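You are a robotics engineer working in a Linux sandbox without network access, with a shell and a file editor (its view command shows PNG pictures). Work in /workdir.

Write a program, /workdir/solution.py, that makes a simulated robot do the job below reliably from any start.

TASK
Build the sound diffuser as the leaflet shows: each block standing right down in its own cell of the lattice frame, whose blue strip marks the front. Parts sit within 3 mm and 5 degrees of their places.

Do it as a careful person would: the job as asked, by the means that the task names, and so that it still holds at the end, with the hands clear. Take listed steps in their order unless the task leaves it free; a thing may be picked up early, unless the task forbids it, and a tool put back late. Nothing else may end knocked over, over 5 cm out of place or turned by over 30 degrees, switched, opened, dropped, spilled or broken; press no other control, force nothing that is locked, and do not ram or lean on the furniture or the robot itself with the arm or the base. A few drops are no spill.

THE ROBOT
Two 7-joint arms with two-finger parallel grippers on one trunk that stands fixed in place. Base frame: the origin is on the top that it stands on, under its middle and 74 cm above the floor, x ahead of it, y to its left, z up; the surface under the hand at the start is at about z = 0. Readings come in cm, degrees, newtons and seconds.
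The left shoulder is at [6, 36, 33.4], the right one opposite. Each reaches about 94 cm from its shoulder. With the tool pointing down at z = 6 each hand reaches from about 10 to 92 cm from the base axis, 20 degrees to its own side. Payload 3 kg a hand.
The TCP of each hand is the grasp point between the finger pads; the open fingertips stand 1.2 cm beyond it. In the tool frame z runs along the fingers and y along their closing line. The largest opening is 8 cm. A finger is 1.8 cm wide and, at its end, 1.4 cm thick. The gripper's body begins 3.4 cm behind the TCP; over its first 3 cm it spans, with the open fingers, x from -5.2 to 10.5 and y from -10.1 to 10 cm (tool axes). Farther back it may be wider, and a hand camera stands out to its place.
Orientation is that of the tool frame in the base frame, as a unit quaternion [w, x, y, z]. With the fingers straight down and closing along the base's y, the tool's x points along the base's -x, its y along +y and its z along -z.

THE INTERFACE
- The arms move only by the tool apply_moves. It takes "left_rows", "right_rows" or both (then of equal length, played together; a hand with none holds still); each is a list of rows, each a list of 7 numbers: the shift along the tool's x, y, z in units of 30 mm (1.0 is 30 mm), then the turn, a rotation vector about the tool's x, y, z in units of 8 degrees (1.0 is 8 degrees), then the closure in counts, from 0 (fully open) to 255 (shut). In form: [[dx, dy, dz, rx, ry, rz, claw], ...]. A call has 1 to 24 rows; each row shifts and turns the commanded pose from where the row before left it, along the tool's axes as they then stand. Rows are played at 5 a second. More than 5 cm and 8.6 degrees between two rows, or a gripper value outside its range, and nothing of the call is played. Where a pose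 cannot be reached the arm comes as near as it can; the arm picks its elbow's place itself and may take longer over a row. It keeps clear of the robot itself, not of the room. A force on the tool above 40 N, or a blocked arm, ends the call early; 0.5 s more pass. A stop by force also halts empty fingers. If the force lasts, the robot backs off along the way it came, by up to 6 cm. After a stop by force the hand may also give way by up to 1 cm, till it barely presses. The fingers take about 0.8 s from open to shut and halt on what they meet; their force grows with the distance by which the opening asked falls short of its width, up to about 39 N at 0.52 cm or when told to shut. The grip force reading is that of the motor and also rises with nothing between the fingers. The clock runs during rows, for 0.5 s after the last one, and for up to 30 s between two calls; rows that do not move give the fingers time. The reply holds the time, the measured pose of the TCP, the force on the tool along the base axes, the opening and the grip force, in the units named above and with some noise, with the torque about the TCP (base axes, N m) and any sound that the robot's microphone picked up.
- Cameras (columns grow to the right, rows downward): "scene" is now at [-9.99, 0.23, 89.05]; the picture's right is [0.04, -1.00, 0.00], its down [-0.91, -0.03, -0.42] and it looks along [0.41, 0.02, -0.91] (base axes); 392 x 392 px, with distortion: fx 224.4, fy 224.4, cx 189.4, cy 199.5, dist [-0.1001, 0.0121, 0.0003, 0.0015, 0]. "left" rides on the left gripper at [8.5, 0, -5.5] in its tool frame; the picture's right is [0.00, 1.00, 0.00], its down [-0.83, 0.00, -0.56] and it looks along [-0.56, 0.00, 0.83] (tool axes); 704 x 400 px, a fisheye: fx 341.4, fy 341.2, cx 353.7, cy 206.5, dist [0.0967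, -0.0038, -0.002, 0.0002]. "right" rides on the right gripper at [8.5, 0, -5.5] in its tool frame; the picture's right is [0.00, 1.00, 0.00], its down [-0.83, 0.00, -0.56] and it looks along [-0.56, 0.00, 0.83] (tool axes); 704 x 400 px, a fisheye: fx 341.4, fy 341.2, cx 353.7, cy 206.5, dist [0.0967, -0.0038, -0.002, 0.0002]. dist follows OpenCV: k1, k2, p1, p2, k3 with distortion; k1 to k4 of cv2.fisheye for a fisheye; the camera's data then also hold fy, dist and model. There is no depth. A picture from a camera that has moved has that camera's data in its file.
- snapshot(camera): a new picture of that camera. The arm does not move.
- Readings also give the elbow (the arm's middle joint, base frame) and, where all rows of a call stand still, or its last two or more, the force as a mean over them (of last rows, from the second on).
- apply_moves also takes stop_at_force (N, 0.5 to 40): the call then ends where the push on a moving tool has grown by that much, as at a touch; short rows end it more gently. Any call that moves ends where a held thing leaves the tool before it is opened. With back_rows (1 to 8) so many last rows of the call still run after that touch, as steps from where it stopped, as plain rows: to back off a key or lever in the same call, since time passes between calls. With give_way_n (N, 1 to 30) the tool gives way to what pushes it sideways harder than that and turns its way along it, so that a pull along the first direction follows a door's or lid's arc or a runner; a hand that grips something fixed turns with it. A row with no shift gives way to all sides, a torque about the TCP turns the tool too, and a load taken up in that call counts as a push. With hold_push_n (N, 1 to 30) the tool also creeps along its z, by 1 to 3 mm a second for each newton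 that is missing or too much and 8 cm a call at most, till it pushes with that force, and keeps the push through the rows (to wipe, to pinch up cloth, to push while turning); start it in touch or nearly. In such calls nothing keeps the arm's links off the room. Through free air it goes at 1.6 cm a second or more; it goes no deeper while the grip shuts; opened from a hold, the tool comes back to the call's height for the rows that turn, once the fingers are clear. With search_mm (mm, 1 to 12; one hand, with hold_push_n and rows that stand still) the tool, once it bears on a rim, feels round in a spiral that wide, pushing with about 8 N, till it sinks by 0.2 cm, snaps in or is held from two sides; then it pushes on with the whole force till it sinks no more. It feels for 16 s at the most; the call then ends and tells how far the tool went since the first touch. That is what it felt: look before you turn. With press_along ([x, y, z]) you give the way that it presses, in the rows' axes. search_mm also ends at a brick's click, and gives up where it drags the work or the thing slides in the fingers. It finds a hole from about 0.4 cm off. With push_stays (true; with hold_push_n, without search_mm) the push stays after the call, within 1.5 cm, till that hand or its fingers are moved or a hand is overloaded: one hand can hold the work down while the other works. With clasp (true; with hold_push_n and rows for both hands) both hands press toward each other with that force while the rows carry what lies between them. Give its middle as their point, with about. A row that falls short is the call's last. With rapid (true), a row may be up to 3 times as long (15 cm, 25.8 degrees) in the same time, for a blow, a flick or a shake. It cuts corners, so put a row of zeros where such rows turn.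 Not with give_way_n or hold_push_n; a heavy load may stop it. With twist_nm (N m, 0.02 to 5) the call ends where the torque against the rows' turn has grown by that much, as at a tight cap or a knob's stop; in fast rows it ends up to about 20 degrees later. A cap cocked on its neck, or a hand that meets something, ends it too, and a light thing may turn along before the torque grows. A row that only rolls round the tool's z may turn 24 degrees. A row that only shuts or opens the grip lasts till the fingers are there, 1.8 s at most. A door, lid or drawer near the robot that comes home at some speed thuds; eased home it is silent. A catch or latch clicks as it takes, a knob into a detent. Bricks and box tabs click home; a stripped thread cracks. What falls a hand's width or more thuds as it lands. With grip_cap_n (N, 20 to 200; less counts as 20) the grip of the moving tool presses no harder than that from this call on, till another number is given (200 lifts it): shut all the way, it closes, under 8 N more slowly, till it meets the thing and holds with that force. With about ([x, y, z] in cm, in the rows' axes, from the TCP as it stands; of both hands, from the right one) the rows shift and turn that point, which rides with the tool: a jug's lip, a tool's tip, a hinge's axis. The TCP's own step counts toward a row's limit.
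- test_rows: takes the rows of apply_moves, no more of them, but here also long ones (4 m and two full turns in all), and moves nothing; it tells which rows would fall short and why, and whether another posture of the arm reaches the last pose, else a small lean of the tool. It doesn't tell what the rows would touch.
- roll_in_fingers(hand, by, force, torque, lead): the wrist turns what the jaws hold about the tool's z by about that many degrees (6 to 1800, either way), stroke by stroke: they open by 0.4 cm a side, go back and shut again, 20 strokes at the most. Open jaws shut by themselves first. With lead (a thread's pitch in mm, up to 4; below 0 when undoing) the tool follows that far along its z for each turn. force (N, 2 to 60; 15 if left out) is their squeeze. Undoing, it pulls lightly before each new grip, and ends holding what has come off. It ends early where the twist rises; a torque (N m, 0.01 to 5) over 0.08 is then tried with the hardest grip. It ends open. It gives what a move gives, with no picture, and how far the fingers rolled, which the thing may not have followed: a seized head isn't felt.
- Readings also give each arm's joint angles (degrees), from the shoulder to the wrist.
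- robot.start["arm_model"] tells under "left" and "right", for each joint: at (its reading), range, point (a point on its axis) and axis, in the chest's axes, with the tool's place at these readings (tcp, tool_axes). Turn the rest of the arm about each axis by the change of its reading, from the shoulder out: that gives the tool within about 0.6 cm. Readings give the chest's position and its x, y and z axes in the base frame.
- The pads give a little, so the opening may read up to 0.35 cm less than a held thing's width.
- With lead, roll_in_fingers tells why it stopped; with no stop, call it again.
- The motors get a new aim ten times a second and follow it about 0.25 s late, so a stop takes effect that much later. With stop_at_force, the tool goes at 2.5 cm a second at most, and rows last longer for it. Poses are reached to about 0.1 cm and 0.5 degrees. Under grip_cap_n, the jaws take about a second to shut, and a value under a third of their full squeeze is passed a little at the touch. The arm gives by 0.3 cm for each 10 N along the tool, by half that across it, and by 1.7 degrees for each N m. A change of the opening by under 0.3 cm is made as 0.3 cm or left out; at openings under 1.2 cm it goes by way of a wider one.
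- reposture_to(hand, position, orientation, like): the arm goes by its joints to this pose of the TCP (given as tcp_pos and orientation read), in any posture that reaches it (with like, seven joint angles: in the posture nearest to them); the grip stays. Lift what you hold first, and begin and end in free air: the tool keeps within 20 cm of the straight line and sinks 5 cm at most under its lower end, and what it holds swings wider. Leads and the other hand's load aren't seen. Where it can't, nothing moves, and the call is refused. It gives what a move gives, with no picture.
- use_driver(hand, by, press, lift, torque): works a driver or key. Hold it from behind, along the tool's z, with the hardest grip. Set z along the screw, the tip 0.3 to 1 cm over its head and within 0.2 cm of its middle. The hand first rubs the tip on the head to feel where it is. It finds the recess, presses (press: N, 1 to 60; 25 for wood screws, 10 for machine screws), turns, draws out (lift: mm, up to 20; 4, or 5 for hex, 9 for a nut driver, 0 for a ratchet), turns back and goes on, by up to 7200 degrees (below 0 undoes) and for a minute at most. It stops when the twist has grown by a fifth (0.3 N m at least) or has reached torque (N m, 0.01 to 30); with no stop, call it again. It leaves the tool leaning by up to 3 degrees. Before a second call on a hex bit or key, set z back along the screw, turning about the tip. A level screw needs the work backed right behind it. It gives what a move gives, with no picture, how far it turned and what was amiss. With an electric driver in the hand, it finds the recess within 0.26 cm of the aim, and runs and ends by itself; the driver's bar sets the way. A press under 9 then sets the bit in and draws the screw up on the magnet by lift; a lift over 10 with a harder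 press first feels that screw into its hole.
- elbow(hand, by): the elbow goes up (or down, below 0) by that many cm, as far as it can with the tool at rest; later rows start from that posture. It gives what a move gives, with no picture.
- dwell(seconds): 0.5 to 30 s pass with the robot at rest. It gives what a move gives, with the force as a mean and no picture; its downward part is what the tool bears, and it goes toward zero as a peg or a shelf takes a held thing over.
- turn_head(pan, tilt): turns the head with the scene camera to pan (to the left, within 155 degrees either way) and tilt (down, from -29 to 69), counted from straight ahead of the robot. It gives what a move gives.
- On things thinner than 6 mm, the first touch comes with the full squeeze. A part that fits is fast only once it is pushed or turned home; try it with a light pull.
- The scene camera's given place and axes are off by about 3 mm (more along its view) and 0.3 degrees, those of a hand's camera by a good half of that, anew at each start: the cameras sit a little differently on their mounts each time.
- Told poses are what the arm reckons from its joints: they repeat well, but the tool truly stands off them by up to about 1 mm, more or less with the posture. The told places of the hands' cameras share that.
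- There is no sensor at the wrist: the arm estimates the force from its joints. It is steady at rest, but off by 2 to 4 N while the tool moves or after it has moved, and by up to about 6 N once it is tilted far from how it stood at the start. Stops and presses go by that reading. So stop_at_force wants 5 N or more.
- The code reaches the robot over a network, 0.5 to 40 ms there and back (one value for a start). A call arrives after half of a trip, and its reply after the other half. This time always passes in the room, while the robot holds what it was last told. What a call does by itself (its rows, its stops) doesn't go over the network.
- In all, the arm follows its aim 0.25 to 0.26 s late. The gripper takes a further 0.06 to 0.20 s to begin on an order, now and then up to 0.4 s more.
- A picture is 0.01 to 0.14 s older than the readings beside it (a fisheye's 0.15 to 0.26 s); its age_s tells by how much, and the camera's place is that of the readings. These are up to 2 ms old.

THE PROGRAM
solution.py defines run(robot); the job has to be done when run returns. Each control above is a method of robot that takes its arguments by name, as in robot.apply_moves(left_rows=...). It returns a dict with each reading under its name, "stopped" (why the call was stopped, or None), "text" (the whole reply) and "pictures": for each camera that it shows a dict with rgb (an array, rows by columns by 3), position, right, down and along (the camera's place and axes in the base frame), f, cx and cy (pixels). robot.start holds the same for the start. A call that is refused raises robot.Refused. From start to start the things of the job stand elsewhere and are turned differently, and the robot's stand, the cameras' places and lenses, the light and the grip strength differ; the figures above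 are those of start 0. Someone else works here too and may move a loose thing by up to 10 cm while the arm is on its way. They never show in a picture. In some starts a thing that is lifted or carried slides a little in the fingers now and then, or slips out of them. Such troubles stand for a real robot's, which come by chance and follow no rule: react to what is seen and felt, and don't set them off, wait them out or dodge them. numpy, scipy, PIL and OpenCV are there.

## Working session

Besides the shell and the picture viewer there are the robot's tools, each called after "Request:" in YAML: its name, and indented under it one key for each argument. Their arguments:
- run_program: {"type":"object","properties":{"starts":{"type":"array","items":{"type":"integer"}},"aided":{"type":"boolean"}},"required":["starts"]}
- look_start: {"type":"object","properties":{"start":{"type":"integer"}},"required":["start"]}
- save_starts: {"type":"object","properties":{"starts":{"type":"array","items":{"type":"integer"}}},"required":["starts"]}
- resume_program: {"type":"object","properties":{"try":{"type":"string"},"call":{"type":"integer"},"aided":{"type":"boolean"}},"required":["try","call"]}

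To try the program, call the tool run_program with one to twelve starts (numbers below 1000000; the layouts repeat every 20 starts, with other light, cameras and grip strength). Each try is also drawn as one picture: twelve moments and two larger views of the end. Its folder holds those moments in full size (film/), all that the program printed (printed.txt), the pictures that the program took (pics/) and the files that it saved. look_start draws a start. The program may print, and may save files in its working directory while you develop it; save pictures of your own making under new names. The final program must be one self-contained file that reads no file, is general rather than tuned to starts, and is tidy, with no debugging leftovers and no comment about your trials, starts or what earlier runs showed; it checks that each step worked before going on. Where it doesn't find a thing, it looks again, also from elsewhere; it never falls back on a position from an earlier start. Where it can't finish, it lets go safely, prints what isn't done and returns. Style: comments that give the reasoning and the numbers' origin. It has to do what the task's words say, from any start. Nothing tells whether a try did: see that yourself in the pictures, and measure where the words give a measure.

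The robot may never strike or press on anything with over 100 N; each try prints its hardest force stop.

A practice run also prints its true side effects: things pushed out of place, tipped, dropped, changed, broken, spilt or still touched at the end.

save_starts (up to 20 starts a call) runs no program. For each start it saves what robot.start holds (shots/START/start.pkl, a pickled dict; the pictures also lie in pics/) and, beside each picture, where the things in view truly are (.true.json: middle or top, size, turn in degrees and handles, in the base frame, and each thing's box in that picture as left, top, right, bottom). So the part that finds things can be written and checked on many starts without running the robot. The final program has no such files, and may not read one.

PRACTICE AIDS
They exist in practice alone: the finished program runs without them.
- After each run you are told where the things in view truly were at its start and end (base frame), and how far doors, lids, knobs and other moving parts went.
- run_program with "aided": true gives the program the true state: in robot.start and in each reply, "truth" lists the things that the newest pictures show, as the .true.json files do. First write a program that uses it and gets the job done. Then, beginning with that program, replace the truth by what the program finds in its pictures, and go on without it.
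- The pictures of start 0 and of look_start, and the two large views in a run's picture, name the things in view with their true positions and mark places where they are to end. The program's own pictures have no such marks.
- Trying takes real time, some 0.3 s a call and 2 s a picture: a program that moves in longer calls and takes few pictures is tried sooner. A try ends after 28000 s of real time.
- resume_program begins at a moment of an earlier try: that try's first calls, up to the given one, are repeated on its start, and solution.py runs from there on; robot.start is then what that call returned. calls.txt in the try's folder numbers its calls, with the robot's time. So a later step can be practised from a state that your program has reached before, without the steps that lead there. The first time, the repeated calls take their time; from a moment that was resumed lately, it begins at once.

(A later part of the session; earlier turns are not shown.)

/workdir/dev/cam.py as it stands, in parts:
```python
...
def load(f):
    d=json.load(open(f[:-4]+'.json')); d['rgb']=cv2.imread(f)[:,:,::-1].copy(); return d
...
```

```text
go left [30.    2.62 34.42] err [ 0.07 -0.    0.06] [ 0.07 -0.13  0.22] stop None F [0.7, 0.0, -1.0] q [42.0, -11.2, 17.1, 126.8, -9.6, 85.6, -28.9] t 10.2 []
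go left [34.35  1.9  17.5 ] err [-0.03 -0.05  0.  ] [ 0.08  0.73 -0.  ] stop None F [1.1, 0.7, -0.3] q [39.0, -1.9, 11.3, 147.4, 1.4, 35.0, -40.8] t 11.8 []
go left [31.85 -1.6  17.5 ] err [-0.03  0.03  0.  ] [ 0.   -0.34  0.  ] stop None F [0.0, 2.7, 0.3] q [39.3, -0.4, 16.3, 145.6, -0.4, 34.5, 55.9] t 14.7 []
go left [38 40 38] err [ 0.    0.   -0.07] [-0.46  0.   -0.11] stop None F [0.8, -0.3, 0.8] q [16.9, -46.1, -19.8, 149.9, -14.2, 74.9, 6.6] t 17.6 []
go right [ 30.   -20.62  34.42] err [0.07 0.02 0.04] [-0.16  0.    0.  ] stop None F [3.0, 0.4, -0.1] q [31.5, -38.6, 11.6, 151.1, -11.9, 83.4, -47.4] t 20.5 []
go right [30.   -2.62 34.42] err [-0.01 -0.03  0.03] [ 0.25 -0.03  0.25] stop None F [2.2, -1.8, -0.9] q [34.2, -12.1, 24.4, 127.1, -8.3, 85.0, -30.7] t 22.2 []
go right [34.35 -5.1  17.5 ] err [ 0.07 -0.02  0.11] [ 0.    0.16 -0.16] stop None F [1.2, 1.7, -0.1] q [31.7, -6.0, 16.0, 152.0, 3.2, 34.0, -44.8] t 23.8 []
go right [31.85 -1.6  17.5 ] err [-0.01 -0.06 -0.07] [-0.23 -0.11 -0.23] stop None F [2.3, 0.9, -1.2] q [28.1, -4.4, 25.5, 150.2, 3.0, 33.9, 51.1] t 26.7 []
go right [ 48.85 -13.6   24.5 ] err [ 0.01 -0.04 -0.03] [0.23 0.   0.  ] stop None F [1.9, 2.5, -1.6] q [16.3, -4.3, 11.2, 137.5, 1.4, 46.6, 26.5] t 28.6 []
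go right [ 38 -40  38] err [-0.02  0.09 -0.04] [ 0.46 -0.34  0.11] stop None F [3.0, 1.7, -0.4] q [3.9, -44.1, -9.2, 150.5, -6.2, 73.1, -1.0] t 30.7 []

start 23: the program ran to its end; ended at 30 s after 25 calls; force stops 0; side effects: none; picture: runs/004_start23/film.png
truly, at the start (base frame, cm): white block middle [12.7, 16.1, 2.3], turned -56.0 degrees; white block middle [18.6, 5.6, 2.3], turned -86.0 degrees; white block middle [12.3, -8.2, 2.3], turned -62.0 degrees; white block middle [19.6, -17.8, 2.3], turned -101.0 degrees; orange block middle [32.2, 23.6, 3.5], turned -73.0 degrees; orange block middle [32.8, 13.8, 3.5], turned -89.0 degrees; orange block middle [34.1, -18.8, 3.5], turned -113.0 degrees; orange block middle [32.2, -25.7, 3.5], turned -73.0 degrees; teal block middle [39.2, 22.9, 4.8], turned -109.0 degrees; teal block middle [39.5, 13.4, 4.8], turned -92.0 degrees; teal block middle [40.4, -18.1, 4.8], turned -80.0 degrees; teal block middle [40.5, -25.1, 4.8], turned -91.0 degrees; black block middle [46.5, 24.6, 6.0], turned -99.0 degrees; black block middle [45.9, 17.6, 6.0], turned -63.0 degrees; black block middle [46.0, -18.4, 6.0], turned -90.0 degrees; black block middle [46.2, -25.2, 6.0], turned -97.0 degrees
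truly, at the end (base frame, cm): white block middle [12.7, 16.1, 2.3], turned -56.0 degrees; white block middle [18.6, 5.6, 2.3], turned -86.0 degrees; white block middle [12.3, -8.2, 2.3], turned -62.0 degrees; white block middle [19.6, -17.8, 2.3], turned -101.0 degrees; orange block middle [32.2, 23.6, 3.5], turned -73.0 degrees; orange block middle [32.8, 13.8, 3.5], turned -89.0 degrees; orange block middle [34.1, -18.8, 3.5], turned -113.0 degrees; orange block middle [32.2, -25.7, 3.5], turned -73.0 degrees; teal block middle [39.2, 22.9, 4.8], turned -109.0 degrees; teal block middle [39.5, 13.4, 4.8], turned -92.0 degrees; teal block middle [40.4, -18.1, 4.8], turned -80.0 degrees; teal block middle [40.5, -25.1, 4.8], turned -91.0 degrees; black block middle [46.5, 24.6, 6.0], turned -99.0 degrees; black block middle [45.9, 17.6, 6.0], turned -63.0 degrees; black block middle [46.0, -18.4, 6.0], turned -90.0 degrees; black block middle [46.2, -25.2, 6.0], turned -97.0 degrees
go left [46.7  15.73 38.  ] err [ 0.   -0.01 -0.03] [-0.   -0.11  0.11] stop None F [0.5, -2.0, -1.6] q [17.8, -18.2, 7.9, 130.9, 2.7, 67.1, 24.2] t 1.0 []
go left [38 40 38] err [ 0.   -0.02  0.03] [-0.23 -0.11 -0.11] stop None F [-0.6, -1.1, 0.5] q [5.6, -44.2, -10.6, 150.2, -7.4, 73.5, 0.0] t 2.9 []
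go right [ 43.75 -23.11  38.  ] err [-0.06 -0.01  0.03] [ 0.   -0.11 -0.11] stop None F [1.7, -1.7, -0.9] q [-4.3, -30.3, 20.1, 139.7, 10.7, 69.4, 9.5] t 3.8 []
go right [ 38 -40  38] err [ 0.01 -0.08 -0.05] [0.23 0.   0.11] stop None F [1.5, 0.6, 0.2] q [-10.7, -43.3, 2.7, 150.3, 2.2, 73.0, -9.4] t 5.3 []
go left [30.   20.62 34.42] err [-0.09  0.03  0.02] [ 0.07  0.1  -0.06] stop None F [2.0, 0.3, -1.1] q [38.5, -38.2, 5.5, 151.1, -14.9, 84.5, -44.0] t 8.2 []
go left [30.    2.62 34.42] err [ 0.02 -0.03 -0.  ] [ 0.07  0.1  -0.06] stop None F [2.5, 0.5, -0.1] q [42.1, -11.1, 17.1, 126.8, -9.6, 85.6, -29.2] t 9.9 []
go left [35.    1.15 17.5 ] err [0.1  0.   0.15] [ 0.   -0.32 -0.16] stop None F [-0.2, -0.7, -0.4] q [38.8, -0.8, 11.5, 146.0, -0.1, 34.6, -39.8] t 11.5 []
go left [32.5  -2.35 17.5 ] err [-0.04  0.03 -0.02] [0.11 0.23 0.11] stop None F [0.5, -3.2, -1.3] q [40.7, 1.3, 14.6, 143.5, -0.4, 35.4, 55.7] t 14.4 []
go left [38 40 38] err [-0.1   0.1  -0.29] [-0.46  0.    0.11] stop None F [0.6, 0.3, -0.7] q [17.2, -46.5, -20.3, 150.3, -14.6, 74.8, 6.9] t 17.3 []
go right [ 30.   -20.62  34.42] err [-0.01  0.06  0.07] [-0.16  0.26  0.44] stop None F [3.9, -0.6, 0.0] q [22.1, -40.4, 19.9, 151.3, -7.5, 82.6, -52.7] t 20.2 []
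go right [30.   -2.62 34.42] err [0.14 0.   0.07] [ 0.17  0.14 -0.11] stop None F [1.9, -1.8, -0.6] q [22.8, -13.3, 34.8, 126.9, -6.1, 84.9, -32.8] t 21.9 []
go right [35.   -5.85 17.5 ] err [ 0.05 -0.08  0.05] [-0.   -0.16 -0.16] stop None F [0.2, -1.1, 1.5] q [21.2, -6.6, 25.5, 152.4, 5.0, 33.6, -47.4] t 23.5 []
go right [32.5  -2.35 17.5 ] err [ 0.   -0.04  0.  ] [-0.23 -0.11 -0.23] stop None F [2.0, -1.5, 0.0] q [16.9, -5.3, 35.6, 150.5, 5.2, 34.0, 48.3] t 26.4 []
go right [ 49.5  -14.35  24.5 ] err [ 0.07 -0.02 -0.03] [0.   0.11 0.23] stop None F [0.7, -0.2, -0.3] q [5.6, -3.9, 20.7, 136.8, 2.0, 46.9, 24.7] t 28.3 []
go right [ 38 -40  38] err [-0.15  0.03 -0.18] [ 0.46  0.   -0.11] stop None F [2.6, 1.2, -0.3] q [-7.0, -43.5, -0.4, 150.7, 0.3, 72.9, -7.2] t 30.4 []

start 24: the program ran to its end; ended at 32 s after 25 calls; force stops 0; side effects: none; picture: runs/004_start24/film.png
truly, at the start (base frame, cm): white block middle [21.3, 26.2, 2.3], turned -49.0 degrees; white block middle [20.3, 19.4, 2.3], turned -86.0 degrees; white block middle [18.5, -8.8, 2.3], turned -82.0 degrees; white block middle [25.8, -19.6, 2.3], turned -65.0 degrees; orange block middle [32.4, 24.8, 3.5], turned -83.0 degrees; orange block middle [31.6, 18.3, 3.5], turned -81.0 degrees; orange block middle [32.2, -13.1, 3.5], turned -88.0 degrees; orange block middle [32.3, -25.2, 3.5], turned 175.0 degrees; teal block middle [45.6, 25.2, 4.8], turned -99.0 degrees; teal block middle [38.3, 22.7, 4.8], turned -91.0 degrees; teal block middle [37.8, -13.6, 4.8], turned -93.0 degrees; teal block middle [38.7, -24.8, 4.8], turned -87.0 degrees; black block middle [41.6, 31.6, 6.0], turned -87.0 degrees; black block middle [45.3, 17.6, 6.0], turned -92.0 degrees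; black block middle [46.6, -12.5, 6.0], turned -99.0 degrees; black block middle [46.3, -21.2, 6.0], turned -54.0 degrees
truly, at the end (base frame, cm): white block middle [21.3, 26.2, 2.3], turned -49.0 degrees; white block middle [20.3, 19.4, 2.3], turned -86.0 degrees; white block middle [18.5, -8.8, 2.3], turned -82.0 degrees; white block middle [25.8, -19.6, 2.3], turned -65.0 degrees; orange block middle [32.4, 24.8, 3.5], turned -83.0 degrees; orange block middle [31.6, 18.3, 3.5], turned -81.0 degrees; orange block middle [32.2, -13.1, 3.5], turned -88.0 degrees; orange block middle [32.3, -25.2, 3.5], turned 175.0 degrees; teal block middle [45.6, 25.2, 4.8], turned -99.0 degrees; teal block middle [38.3, 22.7, 4.8], turned -91.0 degrees; teal block middle [37.8, -13.6, 4.8], turned -93.0 degrees; teal block middle [38.7, -24.8, 4.8], turned -87.0 degrees; black block middle [41.6, 31.6, 6.0], turned -87.0 degrees; black block middle [45.3, 17.6, 6.0], turned -92.0 degrees; black block middle [46.6, -12.5, 6.0], turned -99.0 degrees; black block middle [46.3, -21.2, 6.0], turned -54.0 degrees
go left [41.8  24.99 38.  ] err [ 0.04 -0.01  0.01] [ 0.   -0.23  0.  ] stop None F [-1.2, -1.1, -0.5] q [9.5, -33.1, 6.5, 143.3, 3.8, 69.5, 13.7] t 1.0 []
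go left [38 40 38] err [-0.08  0.05  0.01] [-0.23  0.   -0.11] stop None F [0.8, -1.6, -0.1] q [1.3, -43.8, -7.1, 150.4, -4.9, 73.3, -2.5] t 2.3 []
go right [ 61.6 -18.   38. ] err [-0.02 -0.02 -0.02] [0. 0. 0.] stop None F [-0.4, -0.6, -0.8] q [13.0, 4.5, 5.1, 105.7, -0.5, 69.7, 18.3] t 3.4 []
go right [ 38 -40  38] err [-0.04  0.05  0.04] [ 0.   -0.11  0.  ] stop None F [0.1, 0.6, 0.7] q [2.4, -43.8, -7.8, 150.3, -5.6, 73.3, -1.7] t 5.9 []
go left [30.   20.62 34.42] err [0.02 0.06 0.02] [ 0.16  0.19 -0.12] stop None F [2.2, -0.5, 1.5] q [33.6, -38.5, 9.7, 151.2, -12.9, 83.8, -46.5] t 8.8 []
go left [30.    2.62 34.42] err [ 0.   -0.02  0.06] [0.08 0.08 0.02] stop None F [-0.6, -2.0, -0.3] q [36.6, -11.6, 22.2, 126.8, -8.7, 85.5, -30.1] t 10.5 []
go left [34.75  6.1  17.5 ] err [ 0.07 -0.06  0.  ] [ 0.   -0.16 -0.16] stop None F [0.5, 0.8, -2.0] q [33.5, -6.5, 13.0, 152.9, 2.6, 33.4, -45.9] t 12.0 []
go left [32.25  2.6  17.5 ] err [ 0.   -0.02 -0.03] [0.   0.11 0.46] stop None F [0.0, -0.5, -0.2] q [29.2, -5.2, 23.1, 151.1, 3.8, 33.8, 49.5] t 15.0 []
go left [38 40 38] err [ 0.05  0.07 -0.03] [-0.57 -0.11  0.  ] stop None F [-1.0, -1.6, -0.8] q [8.7, -44.5, -13.4, 150.2, -9.1, 73.6, 1.7] t 17.7 []
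go right [ 30.   -20.62  34.42] err [ 0.   -0.02 -0.03] [ 0.01 -0.11  0.27] stop None F [1.1, -1.3, 0.1] q [34.5, -38.6, 9.0, 151.4, -13.3, 83.6, -46.0] t 20.6 []
go right [30.   -2.62 34.42] err [0.06 0.   0.05] [-0.16  0.32 -0.07] stop None F [-0.8, -0.6, 0.3] q [37.5, -11.4, 21.3, 126.7, -8.8, 85.7, -30.0] t 22.3 []
go right [34.75 -0.9  17.5 ] err [ 0.1  -0.03  0.14] [ 0.16 -0.32 -0.08] stop None F [0.0, -0.1, 0.8] q [34.7, -0.8, 16.0, 145.9, 0.1, 34.6, -39.3] t 23.9 []
go right [32.25  2.6  17.5 ] err [-0.06  0.01 -0.08] [ 0.11  0.11 -0.34] stop None F [0.4, -0.7, -0.5] q [37.0, 1.5, 18.8, 143.5, -0.6, 35.0, 56.6] t 26.8 []
go right [49.25 -9.4  24.5 ] err [0.1  0.19 0.06] [0.   0.11 0.11] stop None F [0.1, 0.1, 0.0] q [24.5, 0.0, 7.1, 132.3, 0.1, 47.8, 31.5] t 29.3 []
go right [ 38 -40  38] err [ 0.09 -0.24 -0.05] [-0.11 -0.23  0.23] stop None F [0.2, 0.4, 0.5] q [10.7, -44.8, -14.9, 150.1, -11.0, 73.8, 2.9] t 32.4 []

start 25: the program ran to its end; ended at 34 s after 25 calls; force stops 0; side effects: none; picture: runs/004_start25/film.png
truly, at the start (base frame, cm): white block middle [25.1, 23.1, 2.3], turned -95.0 degrees; white block middle [22.0, 11.2, 2.3], turned -68.0 degrees; white block middle [15.4, -6.1, 2.3], turned -99.0 degrees; white block middle [24.9, -27.5, 2.3], turned -78.0 degrees; orange block middle [33.8, 24.6, 3.5], turned -94.0 degrees; orange block middle [32.2, 16.1, 3.5], turned -69.0 degrees; orange block middle [33.0, -19.1, 3.5], turned -89.0 degrees; orange block middle [32.1, -24.9, 3.5], turned -99.0 degrees; teal block middle [40.8, 24.5, 4.8], turned -95.0 degrees; teal block middle [38.6, 16.4, 4.8], turned -85.0 degrees; teal block middle [38.7, -17.0, 4.8], turned -12.0 degrees; teal block middle [38.4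, -25.2, 4.8], turned -108.0 degrees; black block middle [48.0, 20.8, 6.0], turned -80.0 degrees; black block middle [45.5, 14.8, 6.0], turned -92.0 degrees; black block middle [47.7, -19.1, 6.0], turned -91.0 degrees; black block middle [47.6, -27.2, 6.0], turned -101.0 degrees
truly, at the end (base frame, cm): white block middle [25.1, 23.1, 2.3], turned -95.0 degrees; white block middle [22.0, 11.2, 2.3], turned -68.0 degrees; white block middle [15.4, -6.1, 2.3], turned -99.0 degrees; white block middle [24.9, -27.5, 2.3], turned -78.0 degrees; orange block middle [33.8, 24.6, 3.5], turned -94.0 degrees; orange block middle [32.2, 16.1, 3.5], turned -69.0 degrees; orange block middle [33.0, -19.1, 3.5], turned -89.0 degrees; orange block middle [32.1, -24.9, 3.5], turned -99.0 degrees; teal block middle [40.8, 24.5, 4.8], turned -95.0 degrees; teal block middle [38.6, 16.4, 4.8], turned -85.0 degrees; teal block middle [38.7, -17.0, 4.8], turned -12.0 degrees; teal block middle [38.4, -25.2, 4.8], turned -108.0 degrees; black block middle [48.0, 20.8, 6.0], turned -80.0 degrees; black block middle [45.5, 14.8, 6.0], turned -92.0 degrees; black block middle [47.7, -19.1, 6.0], turned -91.0 degrees; black block middle [47.6, -27.2, 6.0], turned -101.0 degrees
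go left [57.44 25.48 38.  ] err [0.02 0.03 0.06] [ 0.   -0.11  0.  ] stop None F [1.2, -0.6, 0.4] q [6.6, -5.8, 4.8, 118.1, 0.5, 67.6, 11.2] t 1.2 []
go left [38 40 38] err [-0.05 -0.03 -0.01] [-0.11 -0.23  0.  ] stop None F [1.1, -0.6, -0.3] q [-0.5, -43.7, -5.5, 150.5, -3.8, 73.0, -3.4] t 3.1 []
go right [ 59.89 -26.68  38.  ] err [-0.06 -0.06 -0.01] [ 0.   -0.11 -0.  ] stop None F [-0.3, 0.9, -2.2] q [4.1, -2.2, 5.6, 114.0, 0.2, 68.0, 9.4] t 4.4 []
go right [ 38 -40  38] err [0.16 0.02 0.14] [0.   0.   0.11] stop None F [2.0, 0.4, -1.9] q [-2.2, -43.2, -4.0, 149.9, -2.8, 73.1, -4.4] t 7.1 []
go left [30.   20.62 34.42] err [0.04 0.02 0.03] [ 0.08  0.27 -0.11] stop None F [-0.6, 1.3, -0.8] q [31.9, -38.5, 11.1, 151.0, -12.1, 83.7, -47.4] t 10.0 []
go left [30.    2.62 34.42] err [ 0.   -0.06  0.08] [ 0.16 -0.07  0.32] stop None F [2.0, 0.7, -0.3] q [34.7, -11.7, 24.1, 126.7, -8.4, 85.4, -30.0] t 11.5 []
go left [35.1   3.05 17.5 ] err [ 0.11 -0.03  0.05] [ 0.08 -0.08 -0.32] stop None F [1.6, -0.6, 0.6] q [31.7, -2.6, 17.0, 148.3, 1.3, 34.3, -42.7] t 13.0 []
go left [32.6  -0.45 17.5 ] err [-0.07 -0.05  0.01] [-0.46 -0.11  0.34] stop None F [1.8, 0.0, -0.3] q [31.7, -1.2, 22.4, 146.6, 1.1, 34.0, 53.6] t 16.0 []
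go left [38 40 38] err [ 0.17 -0.04  0.07] [-0.34  0.34 -0.34] stop None F [-0.9, -0.7, 0.1] q [10.1, -44.2, -14.2, 149.6, -9.9, 74.2, 2.4] t 18.9 []
go right [ 30.   -20.62  34.42] err [0.   0.   0.05] [-0.16  0.04  0.16] stop None F [1.2, 0.8, -2.0] q [30.3, -38.9, 12.7, 151.2, -11.4, 83.4, -48.0] t 21.8 []
go right [30.   -2.62 34.42] err [ 0.04 -0.08  0.05] [ 0.17 -0.05 -0.24] stop None F [0.8, 0.9, -1.5] q [32.8, -12.2, 25.6, 127.1, -7.9, 85.0, -30.8] t 24.1 []
go right [35.1  -3.95 17.5 ] err [-0.11  0.06 -0.03] [-0.   -0.16  0.08] stop None F [1.6, 0.8, -0.7] q [30.0, -3.8, 18.2, 149.8, 2.0, 33.8, -43.7] t 26.4 []
go right [32.6  -0.45 17.5 ] err [ 0.   -0.   -0.07] [ 0.    0.34 -0.34] stop None F [1.6, 0.5, -1.0] q [28.9, -1.9, 24.5, 147.5, 1.9, 34.5, 52.2] t 29.3 []
go right [ 49.6  -12.45  24.5 ] err [0.09 0.01 0.07] [0.23 0.11 0.  ] stop None F [2.2, 1.4, -0.5] q [17.0, -2.2, 11.2, 135.0, 0.9, 47.2, 27.5] t 31.1 []
go right [ 38 -40  38] err [-0.02  0.11  0.01] [ 0.11 -0.11  0.11] stop None F [1.9, -0.4, -1.3] q [3.3, -43.9, -8.5, 150.3, -6.0, 73.3, -1.2] t 33.5 []

start 26: the program ran to its end; ended at 32 s after 25 calls; force stops 0; side effects: none; picture: runs/004_start26/film.png
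truly, at the start (base frame, cm): white block middle [18.4, 3.1, 2.3], turned -116.0 degrees; white block middle [25.0, 9.9, 2.3], turned -87.0 degrees; white block middle [19.2, -25.1, 2.3], turned -102.0 degrees; white block middle [23.9, -32.5, 2.3], turned -110.0 degrees; orange block middle [31.6, 15.7, 3.5], turned -99.0 degrees; orange block middle [34.1, 8.8, 3.5], turned -78.0 degrees; orange block middle [31.9, -23.2, 3.5], turned -73.0 degrees; orange block middle [31.2, -30.4, 3.5], turned -126.0 degrees; teal block middle [37.8, 15.6, 4.8], turned -92.0 degrees; teal block middle [40.4, 10.1, 4.8], turned -96.0 degrees; teal block middle [41.0, -24.2, 4.8], turned -88.0 degrees; teal block middle [40.2, -33.9, 4.8], turned -74.0 degrees; black block middle [36.4, 21.9, 6.0], turned -109.0 degrees; black block middle [46.7, 13.0, 6.0], turned -87.0 degrees; black block middle [47.0, -22.9, 6.0], turned -89.0 degrees; black block middle [49.2, -32.9, 6.0], turned -95.0 degrees
truly, at the end (base frame, cm): white block middle [18.4, 3.1, 2.3], turned -116.0 degrees; white block middle [25.0, 9.9, 2.3], turned -87.0 degrees; white block middle [19.2, -25.1, 2.3], turned -102.0 degrees; white block middle [23.9, -32.5, 2.3], turned -110.0 degrees; orange block middle [31.6, 15.7, 3.5], turned -99.0 degrees; orange block middle [34.1, 8.8, 3.5], turned -78.0 degrees; orange block middle [31.9, -23.2, 3.5], turned -73.0 degrees; orange block middle [31.2, -30.4, 3.5], turned -126.0 degrees; teal block middle [37.8, 15.6, 4.8], turned -92.0 degrees; teal block middle [40.4, 10.1, 4.8], turned -96.0 degrees; teal block middle [41.0, -24.2, 4.8], turned -88.0 degrees; teal block middle [40.2, -33.9, 4.8], turned -74.0 degrees; black block middle [36.4, 21.9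, 6.0], turned -109.0 degrees; black block middle [46.7, 13.0, 6.0], turned -87.0 degrees; black block middle [47.0, -22.9, 6.0], turned -89.0 degrees; black block middle [49.2, -32.9, 6.0], turned -95.0 degrees
go left [54.63 14.18 38.  ] err [-0.02  0.05  0.01] [ 0.   -0.23 -0.  ] stop None F [-0.4, -0.6, -0.7] q [17.4, -4.5, 6.6, 116.7, 0.4, 67.7, 24.1] t 1.0 []
go left [38 40 38] err [ 0.07 -0.07  0.02] [0.11 0.34 0.11] stop None F [-0.7, -1.1, 0.4] q [5.0, -43.7, -9.8, 149.9, -7.1, 73.7, 0.0] t 3.9 []
go right [ 47.09 -44.84  38.  ] err [-0.12  0.02  0.02] [-0.   -0.23  0.  ] stop None F [0.2, -1.2, -1.1] q [-12.3, -24.5, 0.2, 136.7, 0.1, 67.6, -12.2] t 5.2 []
go right [ 38 -40  38] err [ 0.06 -0.04 -0.01] [-0.11  0.   -0.11] stop None F [1.7, -1.4, 0.7] q [-10.2, -43.2, 2.6, 150.3, 1.7, 73.0, -8.7] t 6.3 []
go left [30.   20.62 34.42] err [-0.03  0.06  0.03] [ 0.   -0.09 -0.35] stop None F [-0.4, -1.1, -0.2] q [37.9, -38.4, 6.1, 151.2, -14.8, 84.3, -44.5] t 10.0 []
go left [30.    2.62 34.42] err [ 0.05 -0.02 -0.09] [ 0.32 -0.07  0.32] stop None F [0.7, -0.4, -0.7] q [41.2, -10.9, 17.9, 126.7, -9.7, 85.7, -28.9] t 11.5 []
go left [34.25 -3.7  17.5 ] err [ 0.   -0.07  0.09] [-0.16 -0.   -0.16] stop None F [0.4, -1.7, -0.7] q [39.0, 4.4, 15.4, 139.4, -1.9, 36.4, -34.2] t 13.2 []
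go left [31.75 -7.2  17.5 ] err [0.   0.07 0.  ] [0.11 0.   0.  ] stop None F [0.0, -0.3, -0.7] q [46.0, 6.6, 13.0, 136.5, -2.6, 37.1, 61.0] t 16.2 []
go left [38 40 38] err [ 0.    0.14 -0.22] [-0.57 -0.11  0.11] stop None F [-0.9, -1.6, 0.6] q [20.8, -47.3, -23.2, 150.0, -16.8, 75.3, 9.0] t 19.3 []
go right [ 30.   -20.62  34.42] err [-0.08  0.04  0.03] [-0.   0.3  0.6] stop None F [1.3, -3.5, -0.4] q [22.7, -40.6, 19.4, 151.5, -7.6, 82.5, -52.7] t 22.3 []
go right [30.   -2.62 34.42] err [ 0.07  0.02 -0.13] [-0.16 -0.26 -0.44] stop None F [0.2, -2.3, 2.7] q [23.3, -13.0, 34.7, 127.1, -6.6, 84.8, -31.9] t 23.8 []
go right [ 34.25 -10.7   17.5 ] err [ 0.05 -0.03  0.16] [ 0.16 -0.    0.16] stop None F [-0.2, -0.4, 0.5] q [22.9, -13.2, 20.3, 159.3, 8.6, 33.2, -54.5] t 25.4 []
go right [31.75 -7.2  17.5 ] err [-0.03 -0.04 -0.06] [-0.11 -0.11 -0.34] stop None F [-0.1, -2.2, 1.2] q [13.4, -13.4, 37.3, 157.9, 14.4, 33.6, 38.2] t 28.3 []
go right [ 48.75 -19.2   24.5 ] err [ 0.1   0.09 -0.08] [0.23 0.34 0.34] stop None F [-0.6, -1.4, 0.3] q [-1.7, -8.4, 23.1, 141.6, 5.0, 46.4, 17.4] t 30.1 []
go right [ 38 -40  38] err [-0.14  0.09 -0.01] [ 0.   -0.46 -0.11] stop None F [-0.3, -0.2, 1.0] q [-10.3, -44.0, 2.7, 150.9, 2.1, 72.6, -8.9] t 32.1 []

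start 27: the program ran to its end; ended at 31 s after 25 calls; force stops 0; side effects: none; picture: runs/004_start27/film.png
truly, at the start (base frame, cm): white block middle [18.4, 11.1, 2.3], turned -55.0 degrees; white block middle [17.8, 4.3, 2.3], turned -96.0 degrees; white block middle [14.2, -13.4, 2.3], turned -108.0 degrees; white block middle [13.9, -22.4, 2.3], turned -127.0 degrees; orange block middle [33.0, 23.8, 3.5], turned -56.0 degrees; orange block middle [31.3, 14.5, 3.5], turned -98.0 degrees; orange block middle [33.0, -18.3, 3.5], turned -105.0 degrees; orange block middle [32.1, -26.6, 3.5], turned -97.0 degrees; teal block middle [39.7, 19.5, 4.8], turned -91.0 degrees; teal block middle [39.4, 13.6, 4.8], turned -88.0 degrees; teal block middle [45.3, -19.3, 4.8], turned -82.0 degrees; teal block middle [39.0, -27.8, 4.8], turned -56.0 degrees; black block middle [42.5, 25.9, 6.0], turned -95.0 degrees; black block middle [47.0, 13.6, 6.0], turned -80.0 degrees; black block middle [52.5, -17.9, 6.0], turned -82.0 degrees; black block middle [46.6, -25.5, 6.0], turned -107.0 degrees
truly, at the end (base frame, cm): white block middle [18.4, 11.1, 2.3], turned -55.0 degrees; white block middle [17.8, 4.3, 2.3], turned -96.0 degrees; white block middle [14.2, -13.4, 2.3], turned -108.0 degrees; white block middle [13.9, -22.4, 2.3], turned -127.0 degrees; orange block middle [33.0, 23.8, 3.5], turned -56.0 degrees; orange block middle [31.3, 14.5, 3.5], turned -98.0 degrees; orange block middle [33.0, -18.3, 3.5], turned -105.0 degrees; orange block middle [32.1, -26.6, 3.5], turned -97.0 degrees; teal block middle [39.7, 19.5, 4.8], turned -91.0 degrees; teal block middle [39.4, 13.6, 4.8], turned -88.0 degrees; teal block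 middle [45.3, -19.3, 4.8], turned -82.0 degrees; teal block middle [39.0, -27.8, 4.8], turned -56.0 degrees; black block middle [42.5, 25.9, 6.0], turned -95.0 degrees; black block middle [47.0, 13.6, 6.0], turned -80.0 degrees; black block middle [52.5, -17.9, 6.0], turned -82.0 degrees; black block middle [46.6, -25.5, 6.0], turned -107.0 degrees
go left [55.44 20.58 38.  ] err [-0.03 -0.06 -0.02] [ 0.   -0.11 -0.  ] stop None F [0.2, 3.8, -1.2] q [11.6, -7.1, 5.6, 119.6, 0.7, 67.3, 16.9] t 1.0 []
go left [38 40 38] err [0.02 0.04 0.02] [-0.11 -0.11  0.11] stop None F [0.7, 2.7, 0.0] q [2.1, -43.7, -7.7, 150.3, -5.5, 73.2, -1.9] t 3.0 []
go right [ 51.64 -24.78  38.  ] err [-0.05 -0.05 -0.03] [ 0.   -0.11 -0.  ] stop None F [1.8, -0.6, -1.1] q [7.6, -15.6, 5.7, 128.5, 1.6, 66.9, 12.4] t 4.0 []
go right [ 38 -40  38] err [-0.05  0.05  0.04] [ 0.   -0.11  0.11] stop None F [1.0, -0.4, -0.3] q [0.2, -43.7, -6.0, 150.4, -4.3, 73.2, -3.0] t 5.8 []
go left [30.   20.62 34.42] err [-0.05  0.07  0.07] [ 0.32  0.07 -0.32] stop None F [-1.0, 2.1, 0.5] q [34.3, -38.5, 9.2, 151.2, -13.3, 84.0, -46.2] t 8.7 []
go left [30.    2.62 34.42] err [ 0.09 -0.02  0.09] [-0.19 -0.16 -0.04] stop None F [-2.1, 2.6, 0.1] q [37.3, -11.7, 21.4, 127.0, -8.8, 85.1, -30.1] t 10.4 []
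go left [35.05  1.15 17.5 ] err [-0.04  0.02  0.07] [-0.    0.16  0.16] stop None F [-0.5, 1.9, -0.8] q [34.3, -0.7, 15.9, 145.9, 0.6, 35.0, -40.1] t 12.1 []
go left [32.55 -2.35 17.5 ] err [ 0.04 -0.04 -0.1 ] [-0.23 -0.23  0.34] stop None F [0.2, 3.3, -0.8] q [36.6, 1.5, 18.6, 143.6, -1.0, 34.7, 56.3] t 15.2 []
go left [38 40 38] err [0.17 0.   0.08] [-0.34  0.11 -0.23] stop None F [0.1, 1.9, 0.9] q [14.6, -45.3, -17.8, 149.6, -12.7, 74.7, 5.1] t 18.1 []
go right [ 30.   -20.62  34.42] err [ 0.01  0.01 -0.  ] [-0.24  0.04 -0.18] stop None F [0.6, 0.2, 0.0] q [32.4, -38.5, 10.8, 151.1, -12.4, 83.7, -46.7] t 21.0 []
go right [30.   -2.62 34.42] err [0.08 0.01 0.09] [-0.   -0.16  0.04] stop None F [1.6, -0.2, 0.7] q [35.3, -11.8, 23.4, 126.9, -8.6, 85.3, -30.3] t 22.6 []
go right [35.05 -5.85 17.5 ] err [-0.05  0.05  0.01] [0.   0.49 0.  ] stop None F [-0.3, 0.2, -0.7] q [32.3, -5.9, 14.2, 152.1, 3.1, 34.1, -46.2] t 24.1 []
go right [32.55 -2.35 17.5 ] err [-0.03 -0.05 -0.03] [ 0.   -0.11 -0.11] stop None F [1.1, -0.9, -0.1] q [28.6, -4.8, 23.6, 150.7, 3.2, 33.6, 49.5] t 27.0 []
go right [ 49.55 -14.35  24.5 ] err [ 0.02 -0.04  0.02] [0.11 0.   0.23] stop None F [1.5, -0.3, -0.3] q [16.7, -3.8, 9.6, 136.9, 1.0, 46.8, 25.4] t 28.8 []
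go right [ 38 -40  38] err [-0.15  0.01 -0.07] [ 0.34 -0.23 -0.11] stop None F [1.3, 0.3, 0.3] q [4.7, -44.4, -10.0, 150.6, -6.8, 73.3, -0.5] t 30.9 []

start 28: the program ran to its end; ended at 33 s after 25 calls; force stops 0; side effects: none; picture: runs/004_start28/film.png
truly, at the start (base frame, cm): white block middle [23.5, 21.9, 2.3], turned -104.0 degrees; white block middle [17.1, 4.8, 2.3], turned -69.0 degrees; white block middle [13.2, -10.4, 2.3], turned -122.0 degrees; white block middle [19.4, -27.0, 2.3], turned -120.0 degrees; orange block middle [31.1, 20.6, 3.5], turned -112.0 degrees; orange block middle [31.4, 14.5, 3.5], turned -90.0 degrees; orange block middle [33.1, -18.9, 3.5], turned -88.0 degrees; orange block middle [32.3, -24.8, 3.5], turned -93.0 degrees; teal block middle [41.0, 26.2, 4.8], turned 98.0 degrees; teal block middle [40.4, 14.9, 4.8], turned -102.0 degrees; teal block middle [39.1, -18.5, 4.8], turned -82.0 degrees; teal block middle [38.7, -29.8, 4.8], turned -85.0 degrees; black block middle [47.4, 20.8, 6.0], turned -92.0 degrees; black block middle [47.6, 14.5, 6.0], turned -86.0 degrees; black block middle [46.8, -17.4, 6.0], turned -86.0 degrees; black block middle [45.9, -28.0, 6.0], turned -78.0 degrees
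truly, at the end (base frame, cm): white block middle [23.5, 21.9, 2.3], turned -104.0 degrees; white block middle [17.1, 4.8, 2.3], turned -69.0 degrees; white block middle [13.2, -10.4, 2.3], turned -122.0 degrees; white block middle [19.4, -27.0, 2.3], turned -120.0 degrees; orange block middle [31.1, 20.6, 3.5], turned -112.0 degrees; orange block middle [31.4, 14.5, 3.5], turned -90.0 degrees; orange block middle [33.1, -18.9, 3.5], turned -88.0 degrees; orange block middle [32.3, -24.8, 3.5], turned -93.0 degrees; teal block middle [41.0, 26.2, 4.8], turned 98.0 degrees; teal block middle [40.4, 14.9, 4.8], turned -102.0 degrees; teal block middle [39.1, -18.5, 4.8], turned -82.0 degrees; teal block middle [38.7, -29.8, 4.8], turned -85.0 degrees; black block middle [47.4, 20.8, 6.0], turned -92.0 degrees; black block middle [47.6, 14.5, 6.0], turned -86.0 degrees; black block middle [46.8, -17.4, 6.0], turned -86.0 degrees; black block middle [45.9, -28.0, 6.0], turned -78.0 degrees
go left [50.94 13.46 38.  ] err [ 0.01  0.   -0.03] [ 0.   -0.11  0.  ] stop None F [-0.5, 0.5, -1.2] q [19.7, -9.7, 6.6, 122.4, 1.2, 67.2, 25.7] t 1.0 []
go left [38 40 38] err [0.   0.04 0.07] [-0.11  0.    0.  ] stop None F [-2.0, -1.9, 0.1] q [6.5, -44.3, -11.2, 150.2, -8.1, 73.7, 0.6] t 3.3 []
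go right [ 60.38 -25.86  38.  ] err [-0.04 -0.03  0.  ] [ 0.   -0.11  0.  ] stop None F [-1.2, 0.1, 0.4] q [5.7, -1.0, 4.8, 112.5, 0.1, 68.4, 10.4] t 4.6 []
go right [ 38 -40  38] err [0.16 0.08 0.14] [0.11 0.   0.  ] stop None F [-1.6, -0.6, 1.0] q [-1.2, -43.2, -4.8, 149.9, -3.4, 73.2, -3.7] t 7.3 []
go left [30.   20.62 34.42] err [-0.08  0.01 -0.  ] [-0.09  0.29 -0.18] stop None F [-2.7, 0.7, 0.5] q [39.5, -38.1, 4.6, 151.1, -15.2, 84.6, -43.9] t 10.2 []
go left [30.    2.62 34.42] err [ 0.05 -0.03  0.02] [ 0.32 -0.39  0.25] stop None F [-1.2, 0.8, -1.3] q [43.1, -11.1, 16.3, 126.8, -10.1, 85.6, -28.6] t 11.9 []
go left [34.35  1.5  17.5 ] err [ 0.06 -0.12  0.01] [-0.08  0.24 -0.  ] stop None F [-1.7, -1.6, 0.2] q [40.0, -1.5, 10.6, 147.0, 0.7, 34.5, -40.0] t 13.5 []
go left [31.85 -2.   17.5 ] err [ 0.    0.06 -0.04] [-0.23 -0.11  0.23] stop None F [-2.0, -0.9, -1.1] q [40.8, 0.2, 14.9, 145.0, 0.0, 34.6, 55.9] t 16.5 []
go left [38 40 38] err [ 0.2  -0.07  0.04] [-0.11 -0.11 -0.23] stop None F [-1.3, -0.4, -1.0] q [18.6, -46.2, -20.9, 149.6, -15.3, 75.2, 7.6] t 19.4 []
go right [ 30.   -20.62  34.42] err [-0.03 -0.04 -0.  ] [-0.24  0.2  -0.21] stop None F [0.7, -1.2, -0.5] q [31.1, -38.7, 11.9, 151.2, -11.8, 83.6, -47.5] t 23.1 []
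go right [30.   -2.62 34.42] err [-0.17  0.    0.03] [0.01 0.05 0.24] stop None F [0.5, -1.6, -1.2] q [34.0, -12.1, 24.8, 127.1, -8.1, 85.2, -30.7] t 24.6 []
go right [34.35 -5.5  17.5 ] err [ 0.07 -0.01 -0.01] [0. 0. 0.] stop None F [-0.2, 0.1, 1.2] q [31.4, -6.3, 16.0, 152.7, 3.2, 33.4, -45.3] t 26.3 []
go right [31.85 -2.   17.5 ] err [-0.06  0.04 -0.04] [-0.11 -0.23 -0.23] stop None F [0.6, -0.5, 0.8] q [27.5, -5.0, 25.9, 150.8, 3.6, 33.7, 50.5] t 29.3 []
go right [ 48.85 -14.    24.5 ] err [ 0.15 -0.14 -0.05] [0.23 0.23 0.23] stop None F [-2.3, -0.5, 0.4] q [15.5, -4.3, 11.3, 137.6, 1.6, 46.7, 25.5] t 31.0 []
go right [ 38 -40  38] err [-0.1   0.18 -0.12] [ 0.34 -0.23  0.  ] stop None F [0.6, 0.2, 0.9] q [3.5, -44.2, -8.7, 150.7, -6.0, 73.1, -1.1] t 33.2 []

start 29: the program ran to its end; ended at 33 s after 25 calls; force stops 0; side effects: none; picture: runs/004_start29/film.png
truly, at the start (base frame, cm): white block middle [17.0, 22.9, 2.3], turned -79.0 degrees; white block middle [15.5, 14.9, 2.3], turned -82.0 degrees; white block middle [14.1, 2.2, 2.3], turned -59.0 degrees; white block middle [21.2, -10.0, 2.3], turned -54.0 degrees; orange block middle [32.4, 33.2, 3.5], turned -107.0 degrees; orange block middle [32.1, 24.7, 3.5], turned -105.0 degrees; orange block middle [30.5, -7.5, 3.5], turned -90.0 degrees; orange block middle [31.3, -17.4, 3.5], turned -124.0 degrees; teal block middle [38.9, 33.9, 4.8], turned -79.0 degrees; teal block middle [38.5, 26.8, 4.8], turned -87.0 degrees; teal block middle [40.2, -8.9, 4.8], turned -87.0 degrees; teal block middle [45.6, -17.1, 4.8], turned -92.0 degrees; black block middle [46.1, 30.5, 6.0], turned -115.0 degrees; black block middle [47.6, 23.5, 6.0], turned -90.0 degrees; black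 block middle [47.1, -8.8, 6.0], turned -102.0 degrees; black block middle [54.3, -12.0, 6.0], turned -111.0 degrees
truly, at the end (base frame, cm): white block middle [17.0, 22.9, 2.3], turned -79.0 degrees; white block middle [15.5, 14.9, 2.3], turned -82.0 degrees; white block middle [14.1, 2.2, 2.3], turned -59.0 degrees; white block middle [21.2, -10.0, 2.3], turned -54.0 degrees; orange block middle [32.4, 33.2, 3.5], turned -107.0 degrees; orange block middle [32.1, 24.7, 3.5], turned -105.0 degrees; orange block middle [30.5, -7.5, 3.5], turned -90.0 degrees; orange block middle [31.3, -17.4, 3.5], turned -124.0 degrees; teal block middle [38.9, 33.9, 4.8], turned -79.0 degrees; teal block middle [38.5, 26.8, 4.8], turned -87.0 degrees; teal block middle [40.2, -8.9, 4.8], turned -87.0 degrees; teal block middle [45.6, -17.1, 4.8], turned -92.0 degrees; black block middle [46.1, 30.5, 6.0], turned -115.0 degrees; black block middle [47.6, 23.5, 6.0], turned -90.0 degrees; black block middle [47.1, -8.8, 6.0], turned -102.0 degrees; black block middle [54.3, -12.0, 6.0], turned -111.0 degrees
go left [50.77 40.28 38.  ] err [ 0.   -0.02  0.04] [ 0.   -0.11  0.  ] stop None F [0.5, 0.0, -2.8] q [-8.1, -19.0, 2.4, 131.7, 0.9, 67.1, -6.1] t 1.4 []
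go left [38 40 38] err [ 0.    0.03 -0.02] [0. 0. 0.] stop None F [0.2, 0.3, 0.4] q [-8.2, -43.3, 0.8, 150.3, 0.6, 73.0, -7.7] t 3.4 []
go right [ 52.03 -13.5   38.  ] err [-0.03 -0.05  0.01] [ 0.   -0.11 -0.11] stop None F [1.1, -2.8, 1.4] q [20.1, -8.1, 5.6, 120.7, 0.8, 67.3, 25.4] t 4.5 []
go right [ 38 -40  38] err [ 0.03  0.01 -0.02] [0.11 0.   0.  ] stop None F [0.4, -1.8, 1.4] q [6.8, -44.2, -11.5, 150.2, -8.3, 73.6, 0.9] t 6.8 []
go left [30.   20.62 34.42] err [0.02 0.06 0.06] [-0.01 -0.05  0.24] stop None F [0.6, -1.0, -0.4] q [25.0, -39.9, 17.1, 151.4, -8.9, 82.8, -50.7] t 10.5 []
go left [30.    2.62 34.42] err [-0.11 -0.07  0.01] [ 0.16  0.   -0.  ] stop None F [0.2, -0.8, -0.6] q [26.7, -12.7, 31.6, 127.0, -7.0, 85.1, -31.7] t 12.0 []
go left [34.2 12.1 17.5] err [ 0.   -0.02 -0.01] [-0.    0.16 -0.32] stop None F [0.7, 1.1, -0.3] q [25.5, -14.2, 16.2, 160.9, 7.5, 33.2, -55.4] t 13.5 []
go left [31.7  8.6 17.5] err [-0.  0.  0.] [-0.34  0.    0.34] stop None F [0.4, -0.4, -0.9] q [13.8, -15.3, 36.0, 159.7, 16.6, 33.7, 35.2] t 16.5 []
go left [38 40 38] err [ 0.04 -0.03  0.06] [-0.11  0.   -0.23] stop None F [0.6, 0.2, -1.7] q [-4.0, -43.4, -2.6, 150.2, -1.8, 73.1, -5.6] t 19.0 []
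go right [ 30.   -20.62  34.42] err [ 0.   -0.04  0.05] [-0.32  0.04  0.16] stop None F [-0.3, -1.1, 1.5] q [39.5, -37.9, 4.7, 150.9, -15.5, 84.8, -43.5] t 21.9 []
go right [30.   -2.62 34.42] err [-0.01  0.01  0.15] [ 0.17 -0.02 -0.08] stop None F [0.4, -1.4, 3.2] q [43.2, -11.4, 16.0, 126.9, -9.6, 85.5, -29.0] t 23.6 []
go right [34.2  5.1 17.5] err [0.07 0.03 0.09] [-0.24  0.08 -0.16] stop None F [0.0, -1.2, 2.1] q [41.2, 6.1, 14.2, 137.0, -2.5, 37.4, -32.5] t 25.1 []
go right [31.7  8.6 17.5] err [-0.01  0.   -0.11] [ 0.34 -0.11 -0.23] stop None F [-0.5, -2.2, 1.9] q [49.4, 8.3, 10.5, 134.3, -2.4, 37.2, 61.9] t 28.1 []
go right [48.7 -3.4 24.5] err [ 0.08  0.05 -0.04] [0.   0.11 0.11] stop None F [-0.3, -1.7, 2.8] q [35.9, 4.5, 1.5, 126.6, -0.1, 49.0, 37.3] t 30.0 []
go right [ 38 -40  38] err [ 0.09 -0.05 -0.04] [0.23 0.   0.11] stop None F [0.5, -1.7, 1.1] q [18.9, -46.5, -21.3, 149.8, -15.7, 75.2, 7.9] t 32.7 []
```

```bash
cd /workdir; cat > dev/t2.py <<'EOF'
import pickle,cv2,numpy as np
ims=[]
for st in [21,24,26,29]:
    L=pickle.load(open(f'runs/004_start{st}/log.pkl','rb'))
    if st==21: print([(l[0],l[1]) for l in L], L[0][2].keys(), str(L[0][2]['truth'])[:300])
    for i in [0,5,6]:
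        ims.append(L[i][2]['pictures'][L[i][1]]['rgb'][::-1,::-1,::-1])
cv2.imwrite('pics/m1.png',cv2.resize(np.vstack([np.hstack(ims[i:i+3]) for i in range(0,12,3)]),None,fx=.8,fy=.8,interpolation=cv2.INTER_AREA))
EOF
python3 dev/t2.py
```

```text
[('side', 'left'), ('mid', 'left'), ('lat', 'left'), ('lat', 'left'), ('side', 'right'), ('mid', 'right'), ('lat', 'right'), ('lat', 'right'), ('leaf', 'right'), ('scene', 'scene')] dict_keys(['stopped', 'text', 'taken', 'truth', 'pictures']) [{'name': 'white block', 'centre': [25.1, 24.3, 2.3], 'size': [3.8, 3.8, 4.5], 'yaw': -86.0, 'tilt': 0, 'foot_top_z': [0.0, 4.5]}, {'name': 'white block', 'centre': [18.3, 13.4, 2.3], 'size': [3.8, 3.8, 4.5], 'yaw': -110.0, 'tilt': 0, 'foot_top_z': [0.0, 4.5]}, {'name': 'white block', 'centre': [20.
```

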